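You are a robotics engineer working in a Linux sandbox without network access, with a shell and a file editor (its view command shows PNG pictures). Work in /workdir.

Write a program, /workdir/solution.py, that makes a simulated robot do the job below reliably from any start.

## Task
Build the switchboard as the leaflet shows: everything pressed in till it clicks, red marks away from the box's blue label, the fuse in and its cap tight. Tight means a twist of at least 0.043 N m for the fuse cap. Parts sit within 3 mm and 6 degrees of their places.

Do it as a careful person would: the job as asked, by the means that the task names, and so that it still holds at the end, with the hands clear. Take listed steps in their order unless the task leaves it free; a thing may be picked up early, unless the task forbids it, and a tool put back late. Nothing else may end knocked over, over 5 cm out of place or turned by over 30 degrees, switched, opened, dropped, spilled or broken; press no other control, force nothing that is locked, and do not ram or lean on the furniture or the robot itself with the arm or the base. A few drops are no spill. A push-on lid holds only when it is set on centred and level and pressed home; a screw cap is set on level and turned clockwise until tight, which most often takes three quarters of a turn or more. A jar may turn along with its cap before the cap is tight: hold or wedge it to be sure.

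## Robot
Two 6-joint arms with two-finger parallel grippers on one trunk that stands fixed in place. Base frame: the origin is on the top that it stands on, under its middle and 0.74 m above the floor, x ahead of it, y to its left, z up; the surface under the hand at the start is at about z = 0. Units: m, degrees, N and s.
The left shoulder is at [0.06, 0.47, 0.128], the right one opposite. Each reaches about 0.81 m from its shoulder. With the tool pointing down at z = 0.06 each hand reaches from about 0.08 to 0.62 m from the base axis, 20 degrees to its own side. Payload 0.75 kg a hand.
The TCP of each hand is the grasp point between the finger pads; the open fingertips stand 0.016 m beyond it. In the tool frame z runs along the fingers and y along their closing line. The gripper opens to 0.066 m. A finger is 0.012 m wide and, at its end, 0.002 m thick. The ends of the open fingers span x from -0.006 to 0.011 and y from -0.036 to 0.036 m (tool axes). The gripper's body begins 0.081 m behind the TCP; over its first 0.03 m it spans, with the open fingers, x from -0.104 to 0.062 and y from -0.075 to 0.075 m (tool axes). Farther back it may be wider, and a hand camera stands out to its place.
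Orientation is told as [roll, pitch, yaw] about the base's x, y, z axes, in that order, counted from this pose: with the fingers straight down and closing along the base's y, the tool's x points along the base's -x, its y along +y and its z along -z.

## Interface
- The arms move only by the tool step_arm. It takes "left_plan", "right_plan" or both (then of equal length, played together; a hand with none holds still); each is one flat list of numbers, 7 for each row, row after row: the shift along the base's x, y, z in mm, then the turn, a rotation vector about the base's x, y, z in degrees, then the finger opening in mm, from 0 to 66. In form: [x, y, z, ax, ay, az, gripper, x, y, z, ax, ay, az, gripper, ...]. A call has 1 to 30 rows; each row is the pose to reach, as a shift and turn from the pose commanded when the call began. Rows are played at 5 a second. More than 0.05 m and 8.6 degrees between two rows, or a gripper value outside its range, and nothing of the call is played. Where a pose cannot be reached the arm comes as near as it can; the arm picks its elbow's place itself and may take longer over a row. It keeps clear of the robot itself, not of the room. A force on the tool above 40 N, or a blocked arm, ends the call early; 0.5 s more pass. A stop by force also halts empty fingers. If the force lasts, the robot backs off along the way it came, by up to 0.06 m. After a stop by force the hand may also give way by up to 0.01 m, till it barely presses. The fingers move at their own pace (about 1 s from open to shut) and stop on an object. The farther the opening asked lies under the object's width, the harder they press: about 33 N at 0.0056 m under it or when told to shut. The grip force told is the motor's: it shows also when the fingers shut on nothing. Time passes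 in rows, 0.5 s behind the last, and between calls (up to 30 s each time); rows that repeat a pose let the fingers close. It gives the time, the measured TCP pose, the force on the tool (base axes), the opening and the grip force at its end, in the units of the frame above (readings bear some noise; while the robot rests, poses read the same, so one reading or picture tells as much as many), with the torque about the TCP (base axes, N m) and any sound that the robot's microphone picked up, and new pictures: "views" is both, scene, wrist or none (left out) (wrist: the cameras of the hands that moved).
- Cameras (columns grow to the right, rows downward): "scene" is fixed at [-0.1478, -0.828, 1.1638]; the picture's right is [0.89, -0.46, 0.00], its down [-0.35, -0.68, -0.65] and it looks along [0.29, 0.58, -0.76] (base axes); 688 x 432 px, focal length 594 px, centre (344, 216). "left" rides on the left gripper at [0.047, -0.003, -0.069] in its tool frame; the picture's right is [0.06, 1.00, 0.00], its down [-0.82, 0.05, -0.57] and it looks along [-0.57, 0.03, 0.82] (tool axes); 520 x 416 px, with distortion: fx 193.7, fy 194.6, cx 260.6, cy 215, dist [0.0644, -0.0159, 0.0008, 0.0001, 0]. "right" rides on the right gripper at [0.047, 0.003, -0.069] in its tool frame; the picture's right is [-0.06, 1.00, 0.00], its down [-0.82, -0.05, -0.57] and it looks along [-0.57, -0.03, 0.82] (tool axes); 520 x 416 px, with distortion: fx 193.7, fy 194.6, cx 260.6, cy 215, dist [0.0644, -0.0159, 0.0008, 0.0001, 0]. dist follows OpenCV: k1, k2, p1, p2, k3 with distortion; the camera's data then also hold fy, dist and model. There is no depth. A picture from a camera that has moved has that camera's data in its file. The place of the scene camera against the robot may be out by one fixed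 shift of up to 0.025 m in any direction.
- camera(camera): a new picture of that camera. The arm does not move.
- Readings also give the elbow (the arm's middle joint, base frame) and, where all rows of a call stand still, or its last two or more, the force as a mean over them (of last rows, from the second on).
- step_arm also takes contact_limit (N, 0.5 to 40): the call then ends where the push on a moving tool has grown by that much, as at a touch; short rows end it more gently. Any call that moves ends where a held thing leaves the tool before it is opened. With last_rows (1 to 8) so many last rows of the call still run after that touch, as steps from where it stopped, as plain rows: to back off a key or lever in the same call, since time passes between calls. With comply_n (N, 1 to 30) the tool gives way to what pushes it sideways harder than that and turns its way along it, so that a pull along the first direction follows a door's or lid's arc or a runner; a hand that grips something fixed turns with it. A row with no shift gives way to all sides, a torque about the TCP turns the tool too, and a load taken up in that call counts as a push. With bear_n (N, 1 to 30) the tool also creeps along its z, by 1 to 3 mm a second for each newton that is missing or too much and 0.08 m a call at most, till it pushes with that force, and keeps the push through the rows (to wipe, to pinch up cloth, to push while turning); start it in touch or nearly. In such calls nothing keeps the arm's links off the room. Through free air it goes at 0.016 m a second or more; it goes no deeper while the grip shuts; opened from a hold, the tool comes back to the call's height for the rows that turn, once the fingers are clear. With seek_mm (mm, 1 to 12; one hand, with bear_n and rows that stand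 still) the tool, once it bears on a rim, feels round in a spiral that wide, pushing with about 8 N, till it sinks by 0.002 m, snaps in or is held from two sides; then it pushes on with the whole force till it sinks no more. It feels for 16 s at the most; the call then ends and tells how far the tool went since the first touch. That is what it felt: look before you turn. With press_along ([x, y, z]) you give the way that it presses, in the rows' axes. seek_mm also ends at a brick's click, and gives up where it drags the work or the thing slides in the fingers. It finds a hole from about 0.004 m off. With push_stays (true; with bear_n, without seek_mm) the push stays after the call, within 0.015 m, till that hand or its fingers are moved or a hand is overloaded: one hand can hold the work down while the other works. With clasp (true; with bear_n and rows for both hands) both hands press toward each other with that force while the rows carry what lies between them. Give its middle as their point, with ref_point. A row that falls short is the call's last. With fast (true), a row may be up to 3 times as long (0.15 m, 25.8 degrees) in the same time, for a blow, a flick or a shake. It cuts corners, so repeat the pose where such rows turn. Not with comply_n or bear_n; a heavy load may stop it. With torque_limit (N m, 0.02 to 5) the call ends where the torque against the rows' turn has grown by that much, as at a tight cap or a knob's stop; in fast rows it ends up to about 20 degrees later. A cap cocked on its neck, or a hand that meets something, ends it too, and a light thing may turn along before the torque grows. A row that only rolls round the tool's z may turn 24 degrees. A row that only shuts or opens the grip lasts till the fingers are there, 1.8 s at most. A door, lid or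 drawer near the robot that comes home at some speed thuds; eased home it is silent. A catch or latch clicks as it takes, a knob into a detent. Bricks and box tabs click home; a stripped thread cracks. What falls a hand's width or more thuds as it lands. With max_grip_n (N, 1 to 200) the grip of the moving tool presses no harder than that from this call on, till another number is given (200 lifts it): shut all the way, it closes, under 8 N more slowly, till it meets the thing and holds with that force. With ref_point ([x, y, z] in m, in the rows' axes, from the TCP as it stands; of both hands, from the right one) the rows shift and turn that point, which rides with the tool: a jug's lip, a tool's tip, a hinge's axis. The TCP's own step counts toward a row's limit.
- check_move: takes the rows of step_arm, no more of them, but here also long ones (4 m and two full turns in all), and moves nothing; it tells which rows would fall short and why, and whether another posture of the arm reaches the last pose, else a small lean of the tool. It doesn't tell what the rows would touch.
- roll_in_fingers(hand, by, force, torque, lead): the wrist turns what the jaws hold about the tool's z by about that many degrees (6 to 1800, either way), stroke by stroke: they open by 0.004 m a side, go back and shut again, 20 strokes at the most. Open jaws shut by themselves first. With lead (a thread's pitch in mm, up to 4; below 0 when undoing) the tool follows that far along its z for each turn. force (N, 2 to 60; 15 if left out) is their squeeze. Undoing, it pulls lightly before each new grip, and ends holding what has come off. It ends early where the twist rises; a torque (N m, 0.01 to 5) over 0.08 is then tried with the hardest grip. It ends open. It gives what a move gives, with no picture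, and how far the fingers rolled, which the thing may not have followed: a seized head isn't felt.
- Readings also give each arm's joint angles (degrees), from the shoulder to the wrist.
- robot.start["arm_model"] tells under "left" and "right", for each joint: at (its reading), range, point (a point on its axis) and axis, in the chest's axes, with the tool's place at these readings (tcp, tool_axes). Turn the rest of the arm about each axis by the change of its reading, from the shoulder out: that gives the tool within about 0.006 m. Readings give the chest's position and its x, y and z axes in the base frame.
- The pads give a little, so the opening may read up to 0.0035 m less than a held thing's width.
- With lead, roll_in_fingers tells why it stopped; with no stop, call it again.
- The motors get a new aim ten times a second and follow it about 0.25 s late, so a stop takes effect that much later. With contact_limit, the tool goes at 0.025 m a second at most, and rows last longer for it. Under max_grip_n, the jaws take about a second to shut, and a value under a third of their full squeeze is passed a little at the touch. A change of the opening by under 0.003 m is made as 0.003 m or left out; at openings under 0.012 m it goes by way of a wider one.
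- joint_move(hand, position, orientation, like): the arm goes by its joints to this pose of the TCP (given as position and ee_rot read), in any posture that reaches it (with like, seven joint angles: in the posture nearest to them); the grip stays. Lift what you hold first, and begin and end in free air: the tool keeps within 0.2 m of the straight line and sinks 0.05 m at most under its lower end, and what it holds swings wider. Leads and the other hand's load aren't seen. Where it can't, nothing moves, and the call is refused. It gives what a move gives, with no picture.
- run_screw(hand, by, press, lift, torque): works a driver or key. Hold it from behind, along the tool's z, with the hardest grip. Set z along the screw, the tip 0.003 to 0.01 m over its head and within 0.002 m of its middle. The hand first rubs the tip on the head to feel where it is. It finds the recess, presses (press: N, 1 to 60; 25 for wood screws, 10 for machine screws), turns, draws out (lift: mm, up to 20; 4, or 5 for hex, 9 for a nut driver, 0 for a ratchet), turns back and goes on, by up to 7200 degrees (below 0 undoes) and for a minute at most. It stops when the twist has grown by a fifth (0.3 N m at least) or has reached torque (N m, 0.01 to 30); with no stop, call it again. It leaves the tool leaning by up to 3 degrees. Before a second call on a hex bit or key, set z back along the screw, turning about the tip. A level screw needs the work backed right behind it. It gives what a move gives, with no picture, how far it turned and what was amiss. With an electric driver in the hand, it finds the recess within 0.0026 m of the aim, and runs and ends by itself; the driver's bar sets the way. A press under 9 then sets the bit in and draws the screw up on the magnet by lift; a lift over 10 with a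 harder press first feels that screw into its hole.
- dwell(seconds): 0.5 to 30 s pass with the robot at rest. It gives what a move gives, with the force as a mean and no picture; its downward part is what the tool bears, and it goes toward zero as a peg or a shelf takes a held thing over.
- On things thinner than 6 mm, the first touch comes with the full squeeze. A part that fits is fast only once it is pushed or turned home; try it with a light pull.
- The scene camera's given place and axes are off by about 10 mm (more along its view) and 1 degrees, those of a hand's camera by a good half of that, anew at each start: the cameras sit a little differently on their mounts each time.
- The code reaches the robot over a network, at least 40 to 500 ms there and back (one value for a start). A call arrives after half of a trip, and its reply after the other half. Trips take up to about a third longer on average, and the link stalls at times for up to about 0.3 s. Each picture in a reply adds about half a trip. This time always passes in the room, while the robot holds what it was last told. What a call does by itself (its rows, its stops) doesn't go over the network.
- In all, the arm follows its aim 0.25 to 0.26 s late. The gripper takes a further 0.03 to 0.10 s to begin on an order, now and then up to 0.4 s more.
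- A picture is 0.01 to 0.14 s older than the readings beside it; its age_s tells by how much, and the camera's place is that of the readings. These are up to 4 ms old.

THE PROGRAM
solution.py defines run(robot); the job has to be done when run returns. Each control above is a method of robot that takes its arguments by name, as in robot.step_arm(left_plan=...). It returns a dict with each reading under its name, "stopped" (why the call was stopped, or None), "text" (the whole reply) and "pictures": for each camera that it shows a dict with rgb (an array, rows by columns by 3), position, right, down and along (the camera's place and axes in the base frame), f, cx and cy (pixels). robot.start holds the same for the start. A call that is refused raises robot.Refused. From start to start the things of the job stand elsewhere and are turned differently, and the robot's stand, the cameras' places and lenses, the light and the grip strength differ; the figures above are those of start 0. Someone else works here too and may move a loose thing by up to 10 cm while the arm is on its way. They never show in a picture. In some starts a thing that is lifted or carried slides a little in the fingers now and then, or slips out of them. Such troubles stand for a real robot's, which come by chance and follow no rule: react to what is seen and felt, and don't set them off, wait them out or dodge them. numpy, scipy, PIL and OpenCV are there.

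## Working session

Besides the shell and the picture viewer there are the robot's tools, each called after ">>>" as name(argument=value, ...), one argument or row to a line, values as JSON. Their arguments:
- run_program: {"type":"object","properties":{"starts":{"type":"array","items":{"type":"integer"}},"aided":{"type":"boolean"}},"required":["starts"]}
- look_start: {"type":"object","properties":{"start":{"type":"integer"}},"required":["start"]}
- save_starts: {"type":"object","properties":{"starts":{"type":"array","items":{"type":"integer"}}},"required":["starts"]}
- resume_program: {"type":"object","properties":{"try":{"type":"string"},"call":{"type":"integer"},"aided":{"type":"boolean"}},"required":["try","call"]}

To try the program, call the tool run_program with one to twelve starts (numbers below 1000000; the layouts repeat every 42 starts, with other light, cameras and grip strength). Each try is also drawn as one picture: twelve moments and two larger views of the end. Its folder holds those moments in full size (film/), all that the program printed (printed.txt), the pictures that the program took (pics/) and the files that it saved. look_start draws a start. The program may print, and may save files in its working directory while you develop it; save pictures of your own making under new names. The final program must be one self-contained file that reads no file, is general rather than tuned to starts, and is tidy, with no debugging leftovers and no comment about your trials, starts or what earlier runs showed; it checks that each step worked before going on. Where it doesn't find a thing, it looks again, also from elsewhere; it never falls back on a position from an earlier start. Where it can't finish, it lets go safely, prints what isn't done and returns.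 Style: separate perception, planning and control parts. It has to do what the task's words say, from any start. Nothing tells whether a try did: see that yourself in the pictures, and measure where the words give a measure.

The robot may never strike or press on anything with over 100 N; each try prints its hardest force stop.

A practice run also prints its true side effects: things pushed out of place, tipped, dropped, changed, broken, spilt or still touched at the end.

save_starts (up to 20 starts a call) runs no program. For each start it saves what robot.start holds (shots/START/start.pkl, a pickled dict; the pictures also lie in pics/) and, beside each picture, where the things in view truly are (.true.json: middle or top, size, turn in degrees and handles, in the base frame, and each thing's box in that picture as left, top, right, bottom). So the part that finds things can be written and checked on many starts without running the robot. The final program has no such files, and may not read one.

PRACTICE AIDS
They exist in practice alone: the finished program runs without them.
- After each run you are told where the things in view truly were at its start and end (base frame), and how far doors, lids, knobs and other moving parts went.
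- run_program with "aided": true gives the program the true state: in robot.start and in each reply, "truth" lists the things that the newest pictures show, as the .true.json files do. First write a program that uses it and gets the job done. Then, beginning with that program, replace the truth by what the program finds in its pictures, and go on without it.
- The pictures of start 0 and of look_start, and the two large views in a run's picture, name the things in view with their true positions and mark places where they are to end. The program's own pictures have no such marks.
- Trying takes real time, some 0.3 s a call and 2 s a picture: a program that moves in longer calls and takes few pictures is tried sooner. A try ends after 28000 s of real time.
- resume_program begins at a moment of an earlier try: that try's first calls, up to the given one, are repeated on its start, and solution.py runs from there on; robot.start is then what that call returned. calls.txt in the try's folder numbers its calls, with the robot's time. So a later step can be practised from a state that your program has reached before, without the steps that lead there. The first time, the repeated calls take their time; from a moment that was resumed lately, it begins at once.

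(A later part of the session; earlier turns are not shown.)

```bash
cd /workdir && ls src dev | head -120 && wc -l src/* && cat src/60_job.py
```

```text
dev:
__pycache__
arm.pkl
base.py
both.sh
build.py
devtail.py
drop.sh
e
ed.py
fing.pkl
follows.pkl
go.sh
kin.py
layouts.pkl
ld.py
lg.py
m0.png
m1.png
m2.png
m3.png
miss_013_start18.png
miss_013_start40.png
mont.py
n
o1.txt
o2.txt
obs.pkl
off.py
plot.py
pp
replay.py
src_019
src_028
src_032
src_034
src_041
src_044
src_052
sum.sh
t1.py
t10.py
t11.py
t12.py
t13.py
t14.py
t15.py
t16.py
t17.py
t18.py
t19.py
t2.py
t20.py
t21.py
t22.py
t23.py
t24.py
t25.py
t26.py
t27.py
t28.py
t29.py
t3.py
t30.py
t31.py
t32.py
t33.py
t34.py
t35.py
t36.py
t37.py
t38.py
t39.py
t4.py
t40.py
t41.py
t42.py
t43.py
t44.py
t45.py
t46.py
t47.py
t48.py
t49.py
t5.py
t50.py
t51.py
t52.py
t53.py
t54.py
t55.py
t56.py
t57.py
t58.py
t59.py
t6.py
t60.py
t61.py
t62.py
t63.py
t64.py
t65.py
t66.py
t67.py
t68.py
t69.py
t7.py
t8.py
t9.py
vis.py
x_329.py
x_cap.py
x_cases.py
x_drop.py
x_drop2.py
x_flip0.py
x_frame.py
x_fric.py
x_fuse.py
x_go.py
    33 src/00_head.py
   144 src/10_geometry.py
   179 src/20_parts.py
   447 src/30_vision.py
   523 src/35_world.py
   450 src/40_planning.py
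   117 src/50_control.py
   534 src/55_skills.py
   250 src/60_job.py
  2677 total
# ======================================================================================================
# The job
# ======================================================================================================

HALF_TURNS, ANY_TURN = (planar(0, 0, np.arange(0, 360, step) * DEG) for step in (180, 30))
PRESS_FORCES = (10, 15, 20, 24, 28, 32, 35, 35)
PRESS_SPOTS = {'switch': [(0, 0, 33.5)], 'fuse holder': [(0, 0, NECK_TOP)], 'pilot light': [(0, 0, 32)],
               'bell push': [(0, 0, 33.3)], 'regulator': [(0, -9, FACE_HEIGHT)], 'socket': [(0, 0, FACE_HEIGHT)],
               'frame': [(x, 0, 8) for x in (0, 30, -30)], 'knob': [(0, 0, KNOB_HEIGHT)]}
KIT = [kind for kind, _ in SLOTS] + ['frame', 'frame', 'knob', 'fuse', 'fuse cap']


class Job:
    """The leaflet's steps, each tried again where it goes wrong."""

    def __init__(self, robot):
        self.worker = Worker(robot)
        self.world, self.planner = self.worker.world, self.worker.planner
        self.fitted, self.twists, self.earlier_clicks = {}, [], 0

    def candidates(self, kind):
        """The loose parts that lie on the box and may be of this kind, or else that seem to be, or else that may be."""
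        parts = [thing for thing in self.world.things if kind in thing.kinds and thing not in self.fitted.values()
                 and (thing.kind == kind or thing.kind_margin < SURE)]
        in_the_way = [part for part in parts if part.fallen and apply(part.pose, part.shape.middle)[2] > 30]
        return in_the_way or [part for part in parts if part.kind == kind and part.kind_margin > SURE / 3] or parts

    def all_known(self, kind):
        """Whether the map holds as many parts with this kind's outline as the kit has."""
        kinds = LOOKALIKES[kind][0]
        return sum(thing.kind in kinds for thing in self.world.things) >= sum(other in kinds for other in KIT)

    def choose(self, kind):
        """A loose part that is surely of this kind."""
        worker = self.worker
        if not self.all_known(kind):
            worker.search(kind, lambda: self.all_known(kind))
        if not self.candidates(kind):
            for thing in self.world.things:
                if kind in thing.kinds and thing.parent is None:
                    thing.forget_votes()
        for _ in range(20):
            if not self.candidates(kind) and not worker.search(kind, lambda: self.candidates(kind)):
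                break
            part = min(self.candidates(kind), key=lambda part: (
                part.parent is None, part.failed_grips, -part.certainty, -(part.parent or part).best_fit))
            if part.certainty < SURE and part.parent is None:
                worker.inspect(part, SURE)
            if part.kind == kind and part.certainty > SURE / 2 and part in self.world.things:
                return part
            if part in self.world.things and (part.certainty < SURE / 2 or part.fallen):
                worker.bring(part)
        raise Missing(f'no {kind} was found')

    def settle(self, part, pose, doubt):
        """Finds how high a part sits in the box, which is thought to be at a pose. Tells whether it was seen."""
        worker, world = self.worker, self.world
        world.put(part, pose, spread((0.3, 0.3, doubt), 0.5), world.box)
        return world.measure(worker.look_at_box(worker.busy), part)

    def leave(self, name, *guesses):
        """Lets go of the load in the box, and makes sure that it is there."""
        self.fitted[name] = self.worker.load
        self.worker.release(8)
        self.world.put(self.fitted[name], guesses[0][0], spread(1, 1), self.world.box)
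        self.worker.rise(self.worker.busy, 25)
        self.verify(name, *guesses)

    def verify(self, name, *guesses):
        """Makes sure that a part is in the box, at one of these (pose, doubt) pairs."""
        part, tried = self.fitted[name], []
        while not any(self.settle(part, *guess) for guess in guesses):
            middle = apply(self.world.pose_of(part), part.shape.high * Z)
            if len(tried) > 1 or not self.worker.look_at(middle, tried, without=[part]):
                self.forget(name)

    def forget(self, name):
        part = self.fitted.pop(name)
        self.world.lose(part, self.world.pose_of(part)[:3, 3])
        raise Trouble(f'the {part.kind} is not where it was left')

    def fit_module(self, number):
        kind, seat = SLOTS[number]
        worker, world = self.worker, self.world
        if number not in self.fitted:
            part = self.choose(kind)
            spins = HALF_TURNS[:part.shape.turns]
            goals = np.array([shift(height * Z) @ seat @ spin for height in (5, 9, 13) for spin in spins])
            goal = worker.bring(part, world.box, goals, np.repeat([0, 0.7, 2], len(spins)))
            stop = goal[2, 3] - seat[2, 3]
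            height = worker.insert(world.box, goal, BODY_HEIGHT - stop, (10, 12, 14, 17, 20, 20))
            note('  let go at', height + stop)  #D
            self.leave(number, (shift(height * Z) @ goal, 4), (shift((1 - stop) * Z) @ goal, 1.5))
            note('  rest', mm(inverse(seat) @ part.pose))  #D
            if not world.face_is_right(part):
                del self.fitted[number]
                part.forget_votes()
                worker.bring(part)
                raise Trouble(f'what was taken for the {kind} has another face')
        self.press_home(number, seat @ planar(0, 0, np.pi * (self.fitted[number].pose[0, 0] < 0)))

    def clicked(self):
        return self.worker.clicks() > self.earlier_clicks

    def press_home(self, name, seat):
        """Presses a part till it clicks. Unless it does so, it counts as loose."""
        part = self.fitted[name]
        for spot in (3 * PRESS_SPOTS[part.kind])[:3]:
            if not self.clicked():
                self.worker.push_home(part, spot, part.pose[2, 3] - seat[2, 3] + 1, PRESS_FORCES)
                seen = self.settle(part, seat, 1.5) or self.settle(part, shift(5 * Z) @ seat, 4)
                note('  pushed', part.kind, seen, self.clicked(), mm(inverse(seat) @ part.pose))  #D
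        if not self.clicked():
            del self.fitted[name]
            raise Misfit(part, 'click')
        note('  SEATED', name, part.kind, self.clicked(), mm(inverse(seat) @ part.pose))  #D
        self.world.put(part, seat, spread(0.2, 0.3), self.world.box)

    def press_on(self, name, kind, host, seats, entry):
        """Sets a frame or the knob on and presses it home, in the grip or else with the fingertips."""
        worker, world = self.worker, self.world
        in_box = inverse(world.box.pose) @ world.pose_of(host)
        if name not in self.fitted:
            goal = worker.bring(self.choose(kind), host, seats, np.zeros(len(seats)))
            worker.insert(host, goal, entry, (8, 10), 1.3)
            if not self.clicked():
                worker.bear(worker.busy, worker.hand_for(host, goal), PRESS_FORCES)
            self.leave(name, (in_box @ goal, 1.5))
        self.press_home(name, max(in_box @ seats, key=lambda seat: seat[:3, 0] @ self.fitted[name].pose[:3, 0]))

    def fit_frame(self, number):
        """A frame looks alike from both sides. One that has fallen and doesn't fit is taken to be upside down."""
        try:
            self.press_on(f'frame {number}', 'frame', self.world.box, FRAME_SEATS[number] @ HALF_TURNS, 9)
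        except Misfit as misfit:
            frame = misfit.part
            if frame.ever_fallen:
                self.world.put(frame, frame.pose @ FRAME_OVER, IN_HAND, frame.parent)
            raise

    def fit_knob(self):
        self.press_on('knob', 'knob', self.fitted[REGULATOR], FACE_SEAT[None], SHAFT_TOP - FACE_HEIGHT)

    def insert_fuse(self):
        worker, world, holder, fuse = self.worker, self.world, self.fitted[HOLDER], self.choose('fuse')
        ends = np.array([np.eye(4), rigid(turn(np.pi * Y), 32 * Z)])
        goals = (shift(2 * Z) @ FUSE_SEAT @ ANY_TURN[:, None] @ ends).reshape(-1, 4, 4)
        goal = worker.bring(fuse, holder, goals, np.zeros(len(goals)))
        if goal[2, 2] < 0:
            goal = goal @ ends[1]
            world.put(fuse, fuse.pose @ ends[1], IN_HAND, fuse.parent)
        worker.insert(holder, goal, NECK_TOP - goal[2, 3], lead_in=1.8)
        self.leave('fuse', (holder.pose @ FUSE_SEAT, 1))

    def fit_fuse(self):
        """A fuse that had fallen is checked from several sides: from one, it may seem to stand though it lies on the neck."""
        seat = self.fitted[HOLDER].pose @ FUSE_SEAT
        if 'fuse' in self.fitted:
            self.verify('fuse', (seat, 1))
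        else:
            self.insert_fuse()
        fuse, tried = self.fitted['fuse'], []
        top = apply(self.world.pose_of(fuse), fuse.shape.high * Z)
        sightings = (side for side in (-X, Y, -Y, X, Z)
                     if self.worker.look_at(top, tried, unit(side + 0.8 * Z), (120, 150), [fuse]) and self.settle(fuse, seat, 1))
        if fuse.ever_fallen and len(list(itertools.islice(sightings, 2))) < 2:
            self.forget('fuse')
        note('  SEATED fuse', len(tried), mm(inverse(seat) @ fuse.pose))  #D

    def plan_stroke(self, grips, hands):
        """The hand for a stroke of the cap, its first pose in the holder's frame, and the number of steps."""
        holder = self.fitted[HOLDER]
        inside = [self.fitted[name] for name in (HOLDER, 'fuse', 'cap') if name in self.fitted]
        hand, poses = self.planner.stroke(self.world.pose_of(holder) @ CAP_ON_NECK, grips, hands, inside)
        note('  stroke', hand, len(poses) * 8, poses[0][:3, 2])  #D
        return hand, CAP_ON_NECK @ poses[0], len(poses) - 1

    def seat_cap(self):
        """Sets the cap on its neck and keeps hold of it. Tells by how many steps it can be turned in that grip."""
        worker, holder, cap = self.worker, self.fitted[HOLDER], self.choose('fuse cap')
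        worker.bring(cap, holder, CAP_ON_NECK @ ANY_TURN, np.zeros(len(ANY_TURN)))
        hand, grip, steps = self.plan_stroke([inverse(cap.pose)], [cap.parent])
        goal = shift(-Z) @ grip @ cap.pose
        worker.travel(hand, shift(HOVER * Z) @ worker.hand_for(holder, goal))
        worker.look(hand)
        worker.insert(holder, goal, 13, lead_in=1.8)
        self.fitted['cap'], self.twists, worker.load = cap, [], None
        self.world.put(cap, holder.pose @ CAP_ON_NECK, spread(0.5, 1), self.world.box)
        return steps

    def regrip_cap(self):
        hand, grip, steps = self.plan_stroke(TURNING_GRIPS, HANDS)
        if not self.worker.grip_cap(self.fitted[HOLDER], grip, hand):
            self.worker.leave_cap()
            self.forget('cap')
        return steps

    def fit_cap(self):
        worker, holder, tight = self.worker, self.fitted[HOLDER], False
        while not tight:
            if len(self.twists) * TURNING_STEP > 6 * 2 * np.pi:
                raise Trouble('the cap does not get tight')
            steps = self.regrip_cap() if 'cap' in self.fitted else self.seat_cap()
            try:
                tight = worker.turn_cap(self.world.pose_of(holder)[:3, 3], steps, self.twists)
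            finally:
                worker.leave_cap()
        cap, seat = self.fitted['cap'], holder.pose @ FACE_SEAT
        self.verify('cap', (seat, 1.5))
        note('  SEATED cap', len(self.twists) * 8, mm(inverse(seat) @ cap.pose))  #D
        if cap.pose[2, 3] - seat[2, 3] > 1.2:
            raise Trouble('the cap is tight but stands proud')

    def persist(self, step):
        """Tries a step till it works. Gives None then, or else the last trouble."""
        self.earlier_clicks, tries, last = self.worker.clicks(), 12, None
        while tries > 0:
            try:
                if last:
                    self.worker.recover()
                step()
                return None
            except self.worker.troubles as trouble:
                note('TROUBLE', trouble)  #D
                last, tries = trouble, tries - (5 if isinstance(trouble, Missing) else 1)
        return last

    def steps(self):
        """The leaflet's steps, each with its name."""
        yield 'finding the parts', self.worker.survey
        for number, (kind, _) in enumerate(SLOTS):
            yield f'module {number + 1} ({kind})', functools.partial(self.fit_module, number)
        for number in range(len(FRAME_SEATS)):
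            yield f'cover frame {number + 1}', functools.partial(self.fit_frame, number)
        yield from (('knob', self.fit_knob), ('fuse', self.fit_fuse), ('fuse cap', self.fit_cap))

    def work(self, steps):
        """Takes the steps in their order, as far as they work, and leaves the hands clear."""
        for done, (_, step) in enumerate(steps):
            trouble = self.persist(step)
            if trouble:
                print(f'Stopped: {trouble}. Not done:', ', '.join(name for name, _ in steps[done:]))
                break
            checkpoint(str(len(steps) - done - 1), self)  #D
        self.worker.withdraw()


def run(robot):
    job = Job(robot)
    job.work(list(job.steps()))
```

```bash
cd /workdir && cat src/55_skills.py
```

```text
PARKED = {hand: radial_pose(hand, 0, 230, 290) for hand in HANDS}
IN_HAND = spread((0.9, 0.4, 0.9), (0.7, 1.2, 0.7))
HOPS = np.array([0 * Z, 1.2 * Y, -1.2 * Y, 1.6 * X, -1.6 * X, 0 * Z])
TIGHT = 2 * 0.043  # N m
CAP_OPENING = 30.0
BOX_CREEP = spread((2, 2, 0), (0, 0, 1))


class Worker:
    """Looks, takes and sets down, with the map kept up to date."""

    def __init__(self, robot):
        self.robot, self.world = robot, World()
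        self.planner = Planner(self.world)
        self.arms = {hand: Arm(robot, hand) for hand in HANDS}
        self.busy, self.load, self.width, self.jolted, self.failed_grips = None, None, 0.0, False, []
        self.troubles = Trouble, robot.Refused, np.linalg.LinAlgError

    def where(self, hand):
        return self.world.hand_pose(hand, self.arms[hand].joints)

    def check_load(self, hand):
        """Notices where the carried part has left the fingers."""
        if self.load is not None and self.arms[hand].opening < max(self.width - 8, 0.25 * self.width):
            thing, self.load = self.load, None
            self.world.lose(thing, self.where(hand)[:3, 3])
            raise Trouble(f'the {thing.kind} slipped out of the fingers')

    def follow(self, hand, path, free):
        done = self.arms[hand].follow(path, free)
        self.check_load(hand)
        return done

    def glide(self, hand, pose, step=12.0, free=False):
        """Moves the hand straight to a pose."""
        here = self.where(hand)
        gap = untwist(inverse(here) @ pose)
        count = int(max(norm(gap[:3]) / step, norm(gap[3:]) / (4 * DEG))) + 1
        return self.follow(hand, self.world.joints_for(hand, blend(here, pose, np.arange(1, count + 1) / count)), free)

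    def rise(self, hand, height=HOVER, way=Z):
        return self.glide(hand, raised(hand, shift(height * way) @ self.where(hand), 0, 602), free=height > 20)

    def lower(self, hand, pose, limit=6.0, step=3.0):
        """Lets the hand down to a pose in small steps. Tells how far above it something bore it up, or 0."""
        arm, height = self.arms[hand], self.where(hand)[2, 3] - pose[2, 3]
        way = np.sign(self.world.joints_for(hand, pose) - self.world.joints_for(hand, shift(Z) @ pose)) * (0, 1, 1, 0, 1, 0)
        for left in np.linspace(height, 0, int(abs(height) / step) + 2)[1:]:
            arm.press(self.world.joints_for(hand, shift(left * Z) @ pose), way)
            self.check_load(hand)
            height = self.where(hand)[2, 3] - pose[2, 3]
            if height < 0.3:
                break
            if arm.force[2] > limit:
                note('   borne', height, arm.force)  #D
                arm.press(self.world.joints_for(hand, shift(height * Z) @ pose), way)
                self.jolted = True
                return height
        return 0

    def bear(self, hand, pose, forces, floor=-np.inf):
        """Bears down with these forces in turn, over the place of a pose and no lower than a floor above it.

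        Tells whether something clicked.
        """
        arm, clicks = self.arms[hand], self.arms[hand].clicks
        way = np.sign(self.world.joints_for(hand, pose) - self.world.joints_for(hand, shift(Z) @ pose)) * (0, 1, 1, 0, 1, 0)
        push = np.zeros(3)
        if not forces or self.where(hand)[2, 3] - pose[2, 3] < floor:
            return False
        for force in forces:
            height = self.where(hand)[2, 3] - pose[2, 3]
            if height < floor:
                break
            push[2] = -force
            went = arm.press(self.world.joints_for(hand, shift(height * Z) @ pose), way, push)
            note('   bear', force, arm.force, (self.where(hand) - pose)[:3, 3])  #D
            push[:2] += 0.4 * arm.force[:2]
            if arm.clicks > clicks or not went:
                break
        arm.press(self.world.joints_for(hand, shift((self.where(hand)[2, 3] - pose[2, 3]) * Z) @ pose), 0)
        return arm.clicks > clicks

    def change_to(self, hand):
        """Gets the other hand out of this one's way."""
        if self.busy not in (None, hand):
            self.travel(self.busy, PARKED[self.busy])
        self.busy = hand

    def travel(self, hand, pose):
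        """Takes the hand round the obstacles to a pose."""
        self.change_to(hand)
        arm = self.arms[hand]
        width = arm.jaws - JAW_ROOM if self.load is None else self.width
        for _ in range(2):
            paths = self.planner.routes(hand, arm.joints, pose, width, self.load)
            path = next((path for path in paths if self.clears_body(hand, path, arm.jaws)), paths[0])
            if self.follow(hand, path, free=True):
                return
        raise Trouble(f'the {hand} arm was stopped on its way')

    def clears_body(self, hand, path, opening):
        """Asks the robot about a path of joint angles that comes near its own body."""
        arm, path = self.arms[hand], np.array(path)
        if not near_the_body(chain(hand, path)[0]):
            return True
        rows = np.reshape(arm.rows(arm.aim(path[::-len(path) // 30][::-1], 0)), (-1, 7))
        rows[:, 6] = opening
        text = self.robot.check_move(**{f'{hand}_plan': rows.ravel().tolist()})['text']
        note('   check', chain(hand, path[-1])[0][:3, 3], text[:150]) if 'short' in text else 0  #D
        return 'body' not in text

    def reachable(self, hand, pose, width):
        """Rules out grips that have failed, and poses that the robot's own body is in the way of."""
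        for other, failed in self.failed_grips:
            if other == hand and norm(pose[:3, 3] - failed[:3, 3]) < 15 and norm(untwist(inverse(failed) @ pose)[3:]) < 12 * DEG:
                return False
        if not near_the_body(pose):
            return True
        over = raised(hand, pose, 200, 580)
        descent = within_range(self.world.joints_for(hand, blend(over, shift(-3 * Z) @ pose, np.linspace(0, 1, 6))))
        return self.clears_body(hand, [*joint_steps(self.arms[hand].joints, descent[0]), *descent], min(width + JAW_ROOM, OPEN))

    def look(self, hand, reach=280, lost=None):
        """Takes a picture and brings the map up to date with it.

        The fuse is so small that its grip tells its pose better than a picture, till it has met something.
        """
        view = self.arms[hand].view()
        self.world.prepare(view)
        self.check_load(hand)
        if self.load is not None and (self.load.kind != 'fuse' or self.jolted):
            self.world.track(view, self.load)
        self.world.sweep(view, reach, lost)
        self.planner.relief.carve(view, self.world.camera(view))
        return view

    def look_at_box(self, hand):
        """Takes a picture in which the box, or most of what is in it, has to be where it is thought to be."""
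        view = self.look(hand)
        if self.world.box.seen_in is not view and not self.world.measure_contents(view):
            self.rise(hand)
            self.find_box()
            raise Trouble('the box had moved')
        return view

    def calibrate(self, hand):
        """Finds how a camera sits on its hand, in front of other backgrounds too if the fingers don't show well."""
        arm, fits = self.arms[hand], []
        for place in (None, PARKED[hand], *survey_poses(hand)[:3]):
            if place is not None:
                self.travel(hand, place)
            views = []
            for opening in (22, 44, OPEN):
                arm.set_jaws(opening)
                views.append(arm.view())
            fits.append(find_mount(views))
            note(hand, 'mount', (fits[-1][1] - CAMERA_MOUNT[hand])[:3, 3], fits[-1][0])  #D
            if fits[-1][0] > 0.85:
                break
        self.world.mounts[hand] = max(fits, key=lambda fit: fit[0])[1]

    def survey(self):
        for hand in HANDS:
            self.calibrate(hand)
            self.travel(hand, PARKED[hand])
        views = []
        for hand in HANDS[::-1]:
            for pose in survey_poses(hand):
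                self.travel(hand, pose)
                views.append(self.arms[hand].view())
        if not learn_world(self.world, views):
            raise Trouble('the box was not found')
        for view in views:
            self.world.sweep(view)
        for view in views:
            self.planner.relief.carve(view, self.world.camera(view))
        self.planner.relief.update(self.world)

    def lose_sight_of(self, thing):
        """Drops a part from the map, or the block that it stands in, so that it is sought anew."""
        self.world.lose(thing if thing.parent in (None, self.world.box) else thing.parent, self.world.pose_of(thing)[:3, 3])

    def give_up_grip(self, thing, hand, pose, why):
        self.failed_grips.append((hand, pose))
        thing.failed_grips += 1
        if thing.failed_grips > 1:
            self.lose_sight_of(thing)
        raise Trouble(why)

    def take(self, thing, carry):
        """Grips a part as planned and lifts it. Tells False, with the hand still clear, if the plan is out of date."""
        world, hand, arm = self.world, carry.hand, self.arms[carry.hand]
        planned, kind = world.pose_of(thing), thing.kind
        way = way_out(thing, planned @ carry.grip)
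        if hand != self.busy:
            self.change_to(hand)
            if not self.reachable(hand, planned @ carry.grip, carry.width):
                return False
        arm.jaws = min(carry.width + JAW_ROOM, OPEN)
        self.travel(hand, shift(HOVER * way) @ planned @ carry.grip)
        for height in (16, 0):
            view = self.look(hand)
            if thing.parent is not None:
                world.measure(view, thing)
            change = untwist(inverse(planned) @ world.pose_of(thing))
            note('  take', thing.kind, height, thing.seen_in is view, change / [1, 1, 1, DEG, DEG, DEG])  #D
            if thing not in world.things or thing.kind != kind or norm(change[:3]) > 10 or norm(change[3:]) > 12 * DEG:
                if not height:
                    self.rise(hand, HOVER - 16, way)
                return False
            if height and view not in (thing.seen_in, thing.parent and thing.parent.seen_in):
                self.give_up_grip(thing, hand, planned @ carry.grip, f'the {kind} is not clearly seen')
            pose = world.pose_of(thing) @ carry.grip
            if not self.glide(hand, shift(height * way) @ pose):
                self.give_up_grip(thing, hand, pose, f'the hand could not get down to the {kind}')
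        for tolerance in (1.2, 1.2, 1.6, 2, 2):
            if np.abs(self.where(hand)[:3, 3] - pose[:3, 3]).max() > tolerance and norm(arm.force) < 10:
                self.glide(hand, pose)
        miss = (inverse(self.where(hand)) @ pose)[:3, 3]
        arm.set_jaws(0)
        note('  grip', miss, 'opening', arm.opening, carry.width)  #D
        opening = arm.opening
        if not max(-5, -carry.width / 2) < opening - carry.width < 2:
            arm.set_jaws(carry.width + JAW_ROOM)
            self.rise(hand, HOVER, way)
            if kind == 'fuse' and thing.parent is not None and opening < 1 and thing.seen_in is not view:
                self.lose_sight_of(thing)
                world.empty_blocks()
            world.loosen(thing, spread((5, 5, 0), (0, 0, 10)))
            self.look(hand)
            self.give_up_grip(thing, hand, pose, f'the grip on the {kind} is wrong')
        world.put(thing, shift(miss * (1, 0, 1)) @ inverse(carry.grip), IN_HAND, hand)
        if kind == 'knob':
            world.loosen(thing, turned(spread(0, (0, 0, 6)), inverse(thing.pose)))
        self.load, self.width, self.jolted = thing, carry.width, False
        thing.seen_in, thing.failed_grips = None, 0
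        if kind == 'fuse':
            world.empty_blocks()
        self.rise(hand)
        self.look(hand)
        note('  held', untwist(thing.pose @ carry.grip) / [1, 1, 1, DEG, DEG, DEG])  #D
        return True

    def release(self, room=JAW_ROOM):
        thing, hand = self.load, self.load.parent
        pose = self.where(hand) @ thing.pose
        self.load = None
        self.arms[hand].set_jaws(self.width + room)
        self.world.put(thing, pose, spread(2, 3))
        return pose

    def set_down(self, carry):
        """Stands the carried part on the table."""
        thing, hand = self.load, carry.hand
        self.travel(hand, shift(HOVER * Z) @ carry.target @ inverse(thing.pose))
        spin = thing.pose
        self.look(hand)
        if norm(untwist(inverse(spin) @ thing.pose)[3:]) > 8 * DEG:
            return
        lowest = off_the_table((carry.target @ inverse(thing.pose))[None], self.width)[0]
        self.glide(hand, shift(6 * Z) @ lowest)
        self.glide(hand, lowest, 3)
        pose = self.release()
        note('  set down', untwist(inverse(carry.target) @ pose) / [1, 1, 1, DEG, DEG, DEG])  #D
        self.world.put(thing, shift((pose - carry.target)[:3, 3] * (1, 1, 0)) @ carry.target, spread((2.5, 2.5, 0.25), (0.4, 0.4, 4)))
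        self.rise(hand, HOVER, way_out(thing, lowest))
        self.look(hand)

    def lay_down(self):
        """Gets rid of a load that is held so awkwardly that it can't be stood anywhere."""
        thing, hand = self.load, self.load.parent
        pose = self.planner.laying_pose(thing, self.width)
        self.travel(hand, shift(HOVER * Z) @ pose)
        self.glide(hand, shift(8 * Z) @ pose)
        self.lower(hand, pose)
        self.world.lose(thing, self.release(2 * JAW_ROOM)[:3, 3])
        self.rise(hand, 2 * HOVER)

    def hand_for(self, host, pose):
        """Where the hand must be for its load to be at a pose in another thing's frame."""
        pose = self.world.pose_of(host) @ pose @ inverse(self.load.pose)
        if self.planner.strain(self.load.parent, pose).max() > 1.3:
            raise Trouble(f'the place of the {self.load.kind} is out of reach in this grip')
        return pose

    def bring(self, thing, host=None, goals=np.zeros((0, 4, 4)), costs=()):
        """Carries a part, with regrips on the table as needed, till it hangs over one of these poses in the
        host's frame, and tells which. Without goals it is stood upright on the table."""
        world, kind = self.world, thing.kind
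        for _ in range(14):
            if thing not in world.things or (thing.kind != kind and host):
                raise Trouble(f'the {kind} is not where or what it seemed')
            self.planner.relief.update(world)
            carry = self.planner.next_carry(thing, world.pose_of(host) @ goals if host else goals, costs,
                                            self.reachable, self.width, host if host is not world.box else None)
            if carry is None:
                if self.load is not None and not host:
                    self.lay_down()
                elif self.load is None:
                    self.lose_sight_of(thing)
                raise Trouble(f'no way was found to move the {kind}')
            if self.load is None:
                self.take(thing, carry)
            elif carry.final:
                goal, grip = inverse(world.pose_of(host)) @ carry.target, thing.pose
                self.travel(carry.hand, shift(HOVER * Z) @ self.hand_for(host, goal))
                self.look(carry.hand)
                if norm(untwist(inverse(grip) @ thing.pose)[3:]) < 8 * DEG:
                    return goal
            else:
                self.set_down(carry)
                if host is None and self.load is None and world.pose_of(thing)[2, 2] > 0.99:
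                    return None
        raise Trouble(f'the {kind} could not be brought to its place')

    def misfit(self, host, pose):
        """How the load is off a pose in the host's frame."""
        return untwist(inverse(self.world.pose_of(host) @ pose) @ self.where(self.load.parent) @ self.load.pose)

    def align(self, host, pose):
        """Holds the load at a pose in the host's frame, going by the pictures."""
        hand = self.load.parent
        for _ in range(4):
            self.glide(hand, self.hand_for(host, pose))
            before = self.misfit(host, pose)
            view = self.look_at_box(hand)
            if self.load.seen_in is None and self.load.kind != 'fuse':
                self.load.ever_fallen = True
                raise Trouble(f'the {self.load.kind} is not held as it should be')
            miss = self.misfit(host, pose)
            note('  align', miss / [1, 1, 1, DEG, DEG, DEG], (miss - before) / [1, 1, 1, DEG, DEG, DEG], self.load.seen_in is view)  #D
            if norm(miss[:2]) < 2.5 and norm(miss[3:]) < 1.5 * DEG:
                return

    def hover(self, hand, pose, tolerance):
        """Brings the hand over a pose as exactly as its joints allow."""
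        for slack in (1, 1, 1, 1.3, 1.7, 2, 2.5, 3, 3.5, 4):
            miss = untwist(inverse(self.where(hand)) @ pose)
            if (norm((self.where(hand) - pose)[:2, 3]) < slack * tolerance and norm(miss[:3]) < 2 + slack
                    and norm(miss[3:]) < 0.6 * DEG * slack):
                note('   HOVER', slack) if slack > 1.5 else 0  #D
                return
            self.glide(hand, pose)
        raise Trouble(f'the {hand} hand does not get to where it should')

    def insert(self, host, goal, entry, forces=(), lead_in=1.0):
        """Lets the load down into its place, whose mouth it meets so far above the goal, and tells how far above
        the goal it has come to rest. Where it is borne up at the mouth, it tries close by.

        Of the forces, the first two may be used at the mouth and the others farther in.
        """
        hand, clear = self.load.parent, entry + 1 + 3 * lead_in
        for hop in lead_in * HOPS:
            self.align(host, shift((clear + 1) * Z) @ goal)
            pose = self.hand_for(host, shift(hop) @ goal)
            self.hover(hand, shift(clear * Z) @ pose, 0.6)
            borne = self.lower(hand, pose)
            if borne > 1:
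                self.bear(hand, pose, forces[:2], 1)
            note('  insert', hop, self.misfit(host, goal) / [1, 1, 1, DEG, DEG, DEG])  #D
            self.world.loosen(self.world.box, BOX_CREEP / 4)
            if self.misfit(host, goal)[2] < entry - 3.5:
                self.bear(hand, self.hand_for(host, goal @ shift(self.misfit(host, goal)[:3] * (1, 1, 0))), forces[2:], 1)
                self.world.loosen(self.world.box, BOX_CREEP)
                if borne > 2.5:  # The load may then have given way in the fingers.
                    self.look(hand)
                miss = self.misfit(host, goal)
                note('  inserted', miss / [1, 1, 1, DEG, DEG, DEG])  #D
                if borne < 2.5 or norm(miss[:2]) < 2.5 and miss[2] < entry - (5.5 if norm(miss[3:]) < 6 * DEG else 17):
                    return miss[2]
            self.rise(hand, clear + 1 - self.misfit(host, goal)[2])
        raise Misfit(self.load, 'go into its place')

    def turn_cap(self, axis, steps, twists):
        """Turns the gripped cap clockwise about an upright axis by so many steps at most. Tells whether it is tight.

        That shows in the twist on the wrist, as against those felt before, or else in that the box turns along.
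        """
        world, hand, arm = self.world, self.busy, self.arms[self.busy]
        start, joints, box_before, dragged = self.where(hand), arm.joints, world.box.pose, 0
        blur = 0.25 * norm(start[:2, 2])
        for angle in TURNING_STEP * np.arange(1, steps + 1):
            spin = shift(axis) @ planar(0, 0, -angle, -CAP_PITCH * angle / (2 * np.pi)) @ shift(-axis)
            before, joints = joints, world.joints_for(hand, spin @ start)
            if not arm.press(joints, np.clip((joints - before) / DEG, -1, 1), -4 * Z):
                raise Trouble('the hand was stopped while it turned the cap')
            free_running = np.median([0.015] * 5 + twists)
            twists.append(arm.roll_torque)
            if twists[-1] - free_running < TIGHT / 2 - blur and not dragged:
                continue
            readings = [arm.roll_torque for _ in range(5) if arm.play([arm.command])]
            swing = np.r_[np.cross(Z, world.box.pose[:3, 3] - axis), Z] * 5 * DEG
            world.loosen(world.box, np.outer(swing, swing) + BOX_CREEP / 4)
            self.look(hand)
            along = -heading((inverse(box_before) @ world.box.pose)[:, 0])
            box_before, dragged = world.box.pose, (dragged + 1) * (along > 0.4 * TURNING_STEP)
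            note('   twist', len(twists) * 8, np.mean(readings) - free_running, free_running, blur, 'box', along / DEG)  #D
            if np.mean(readings) - free_running > TIGHT + blur or dragged > 1:
                return True
        return False

    def grip_cap(self, host, grip, hand):
        """Grips the cap that sits on its neck. The jaws shut about the neck's axis, which centres a loose cap."""
        world, arm = self.world, self.arms[hand]
        arm.jaws = CAP_OPENING
        self.travel(hand, shift(HOVER * Z) @ world.pose_of(host) @ grip)
        for height in (15, 0):
            self.look_at_box(hand)
            self.glide(hand, shift(height * Z) @ world.pose_of(host) @ grip)
        self.hover(hand, world.pose_of(host) @ grip, 0.6)
        arm.set_jaws(0)
        return 15 < arm.opening < 21

    def leave_cap(self):
        arm = self.arms[self.busy]
        arm.press(arm.joints, 0)
        arm.set_jaws(CAP_OPENING)
        self.rise(self.busy, 25)
        self.world.loosen(self.world.box, BOX_CREEP)

    def push_home(self, thing, spot, travel, forces):
        """Presses with the fingertips on a spot of a part that has so far to go, till it clicks."""
        world, clicks = self.world, self.clicks()
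        hand, pose, opening = self.planner.poke(thing, spot, sorted(HANDS, key=lambda hand: hand != self.busy))
        self.arms[hand].jaws = opening
        if hand != self.busy or norm((self.where(hand) - pose)[:, 2]) > 0.1 or norm((self.where(hand) - pose)[:, 0]) > 0.1:
            self.travel(hand, shift(HOVER * Z) @ pose)
            before = world.pose_of(thing)
            self.look_at_box(hand)
            pose = world.pose_of(thing) @ inverse(before) @ pose
        self.arms[hand].set_jaws(opening)
        self.glide(hand, shift(5 * Z) @ pose)
        self.hover(hand, shift(5 * Z) @ pose, 1)
        self.lower(hand, shift(-(travel + 3) * Z) @ pose, 4)
        if self.clicks() == clicks:
            self.bear(hand, pose, forces)
        self.rise(hand, 20)
        self.arms[hand].jaws = OPEN
        self.rise(hand, HOVER - 20)
        world.loosen(world.box, BOX_CREEP)

    def clicks(self):
        return sum(arm.clicks for arm in self.arms.values())

    def look_at(self, point, tried, facing=Z, distances=(150, 200, 260), without=(), lost=None):
        """Looks at a point from a place unlike those tried before; gives the picture, or None."""
        hands = HANDS if self.load is None else [self.load.parent]
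        choices = itertools.islice(self.planner.viewpoints(point, facing, distances, tried, hands, without), 8)
        choice = next((choice for choice in choices if self.reachable(*choice, OPEN)), None)
        if choice is None:
            return None
        if self.load is None:
            self.arms[choice[0]].jaws = OPEN
        self.travel(*choice)
        view = self.look(choice[0], 400, lost)
        tried.append(self.world.camera(view)[:3, 3])
        return view

    def inspect(self, thing, margin):
        """Looks at a part's face till its kind and the side of its mark are clear."""
        tried = []
        while thing in self.world.things and thing.certainty < margin and len(tried) < 3:
            pose = self.world.pose_of(thing)
            if not self.look_at(apply(pose, thing.shape.high * Z), tried, pose[:3, 2], without=[thing]):
                return
            note('  inspect', thing.kind, thing.kind_margin, thing.turn_margin)  #D

    def find_box(self):
        tried, box = [], self.world.box
        for _ in range(4):
            view = self.look_at(apply(box.pose, 60 * Z), tried, distances=(260, 300))
            if view and self.world.refind_box(view):
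                return
        raise Trouble('the box is lost')

    def search_round(self, kind, found, place, views, count=3, distances=(200, 240)):
        """Looks at a place from several sides, and closer at what may be a part that lies tilted there."""
        for _ in range(2):
            tried = []
            for _ in range(count):
                view = self.look_at(place, tried, distances=distances, lost=kind)
                views += [view] if view else []
                if found():
                    return True
            near = [view for view in views if norm(self.world.camera(view)[:3, 3] - place) < 330][-7:]
            pose = self.world.guess_fallen(near, kind, place, self.planner.relief.over_table) if len(tried) > 1 else None
            if pose is None:
                return False
            place, count, distances = apply(pose, SHAPES[kind].middle), 4, (130, 170)
        self.world.add_fallen(kind, pose, near[::-1])
        return found()

    def search(self, kind, found):
        """Looks where something was lost, on the box, at what is unexplained, and all over the table, till found() holds."""
        world, search_round = self.world, functools.partial(self.search_round, kind, found, views=[])
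        note('  SEARCH', kind, world.last_loss, np.round([p for p in world.open_riddles() if self.planner.in_the_open(p)][:8]).tolist())  #D
        if world.last_loss is not None and search_round(world.last_loss, distances=(160, 190) if kind == 'fuse' else (240, 290)):
            return True
        for _ in range(2):
            last_seen = world.box.seen_in
            if search_round(apply(world.box.pose, PLATE_TOP * Z)):
                return True
            if world.box.seen_in is not last_seen:
                break
            self.find_box()
        for azimuth, count in ((8, 1), (-8, 3)):
            for place in [place for place in world.open_riddles() if self.planner.in_the_open(place)][:8]:
                if search_round(place, count=count, distances=(150, 200, 260)):
                    return True
            for thing in world.standing():
                if thing.parent is None and thing.best_fit < 0.85:
                    world.remove(thing)
            for hand in HANDS:
                self.arms[hand].jaws = OPEN
                for pose in survey_poses(hand, azimuth):
                    self.travel(hand, pose)
                    self.look(hand, 400, kind)
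                    if found():
                        return True
        return False

    def recover(self):
        """Gets the hand clear after a trouble, and stands its load on the table."""
        if self.busy and self.where(self.busy)[2, 3] < 90:
            self.rise(self.busy, 110 - self.where(self.busy)[2, 3])
        if self.load is not None:
            self.bring(self.load)

    def withdraw(self):
        """Leaves the hands empty and clear of everything, as far as that can be done."""
        for move in (self.recover, self.recover, lambda: self.busy and self.travel(self.busy, PARKED[self.busy])):
            with contextlib.suppress(*self.troubles):
                move()
```

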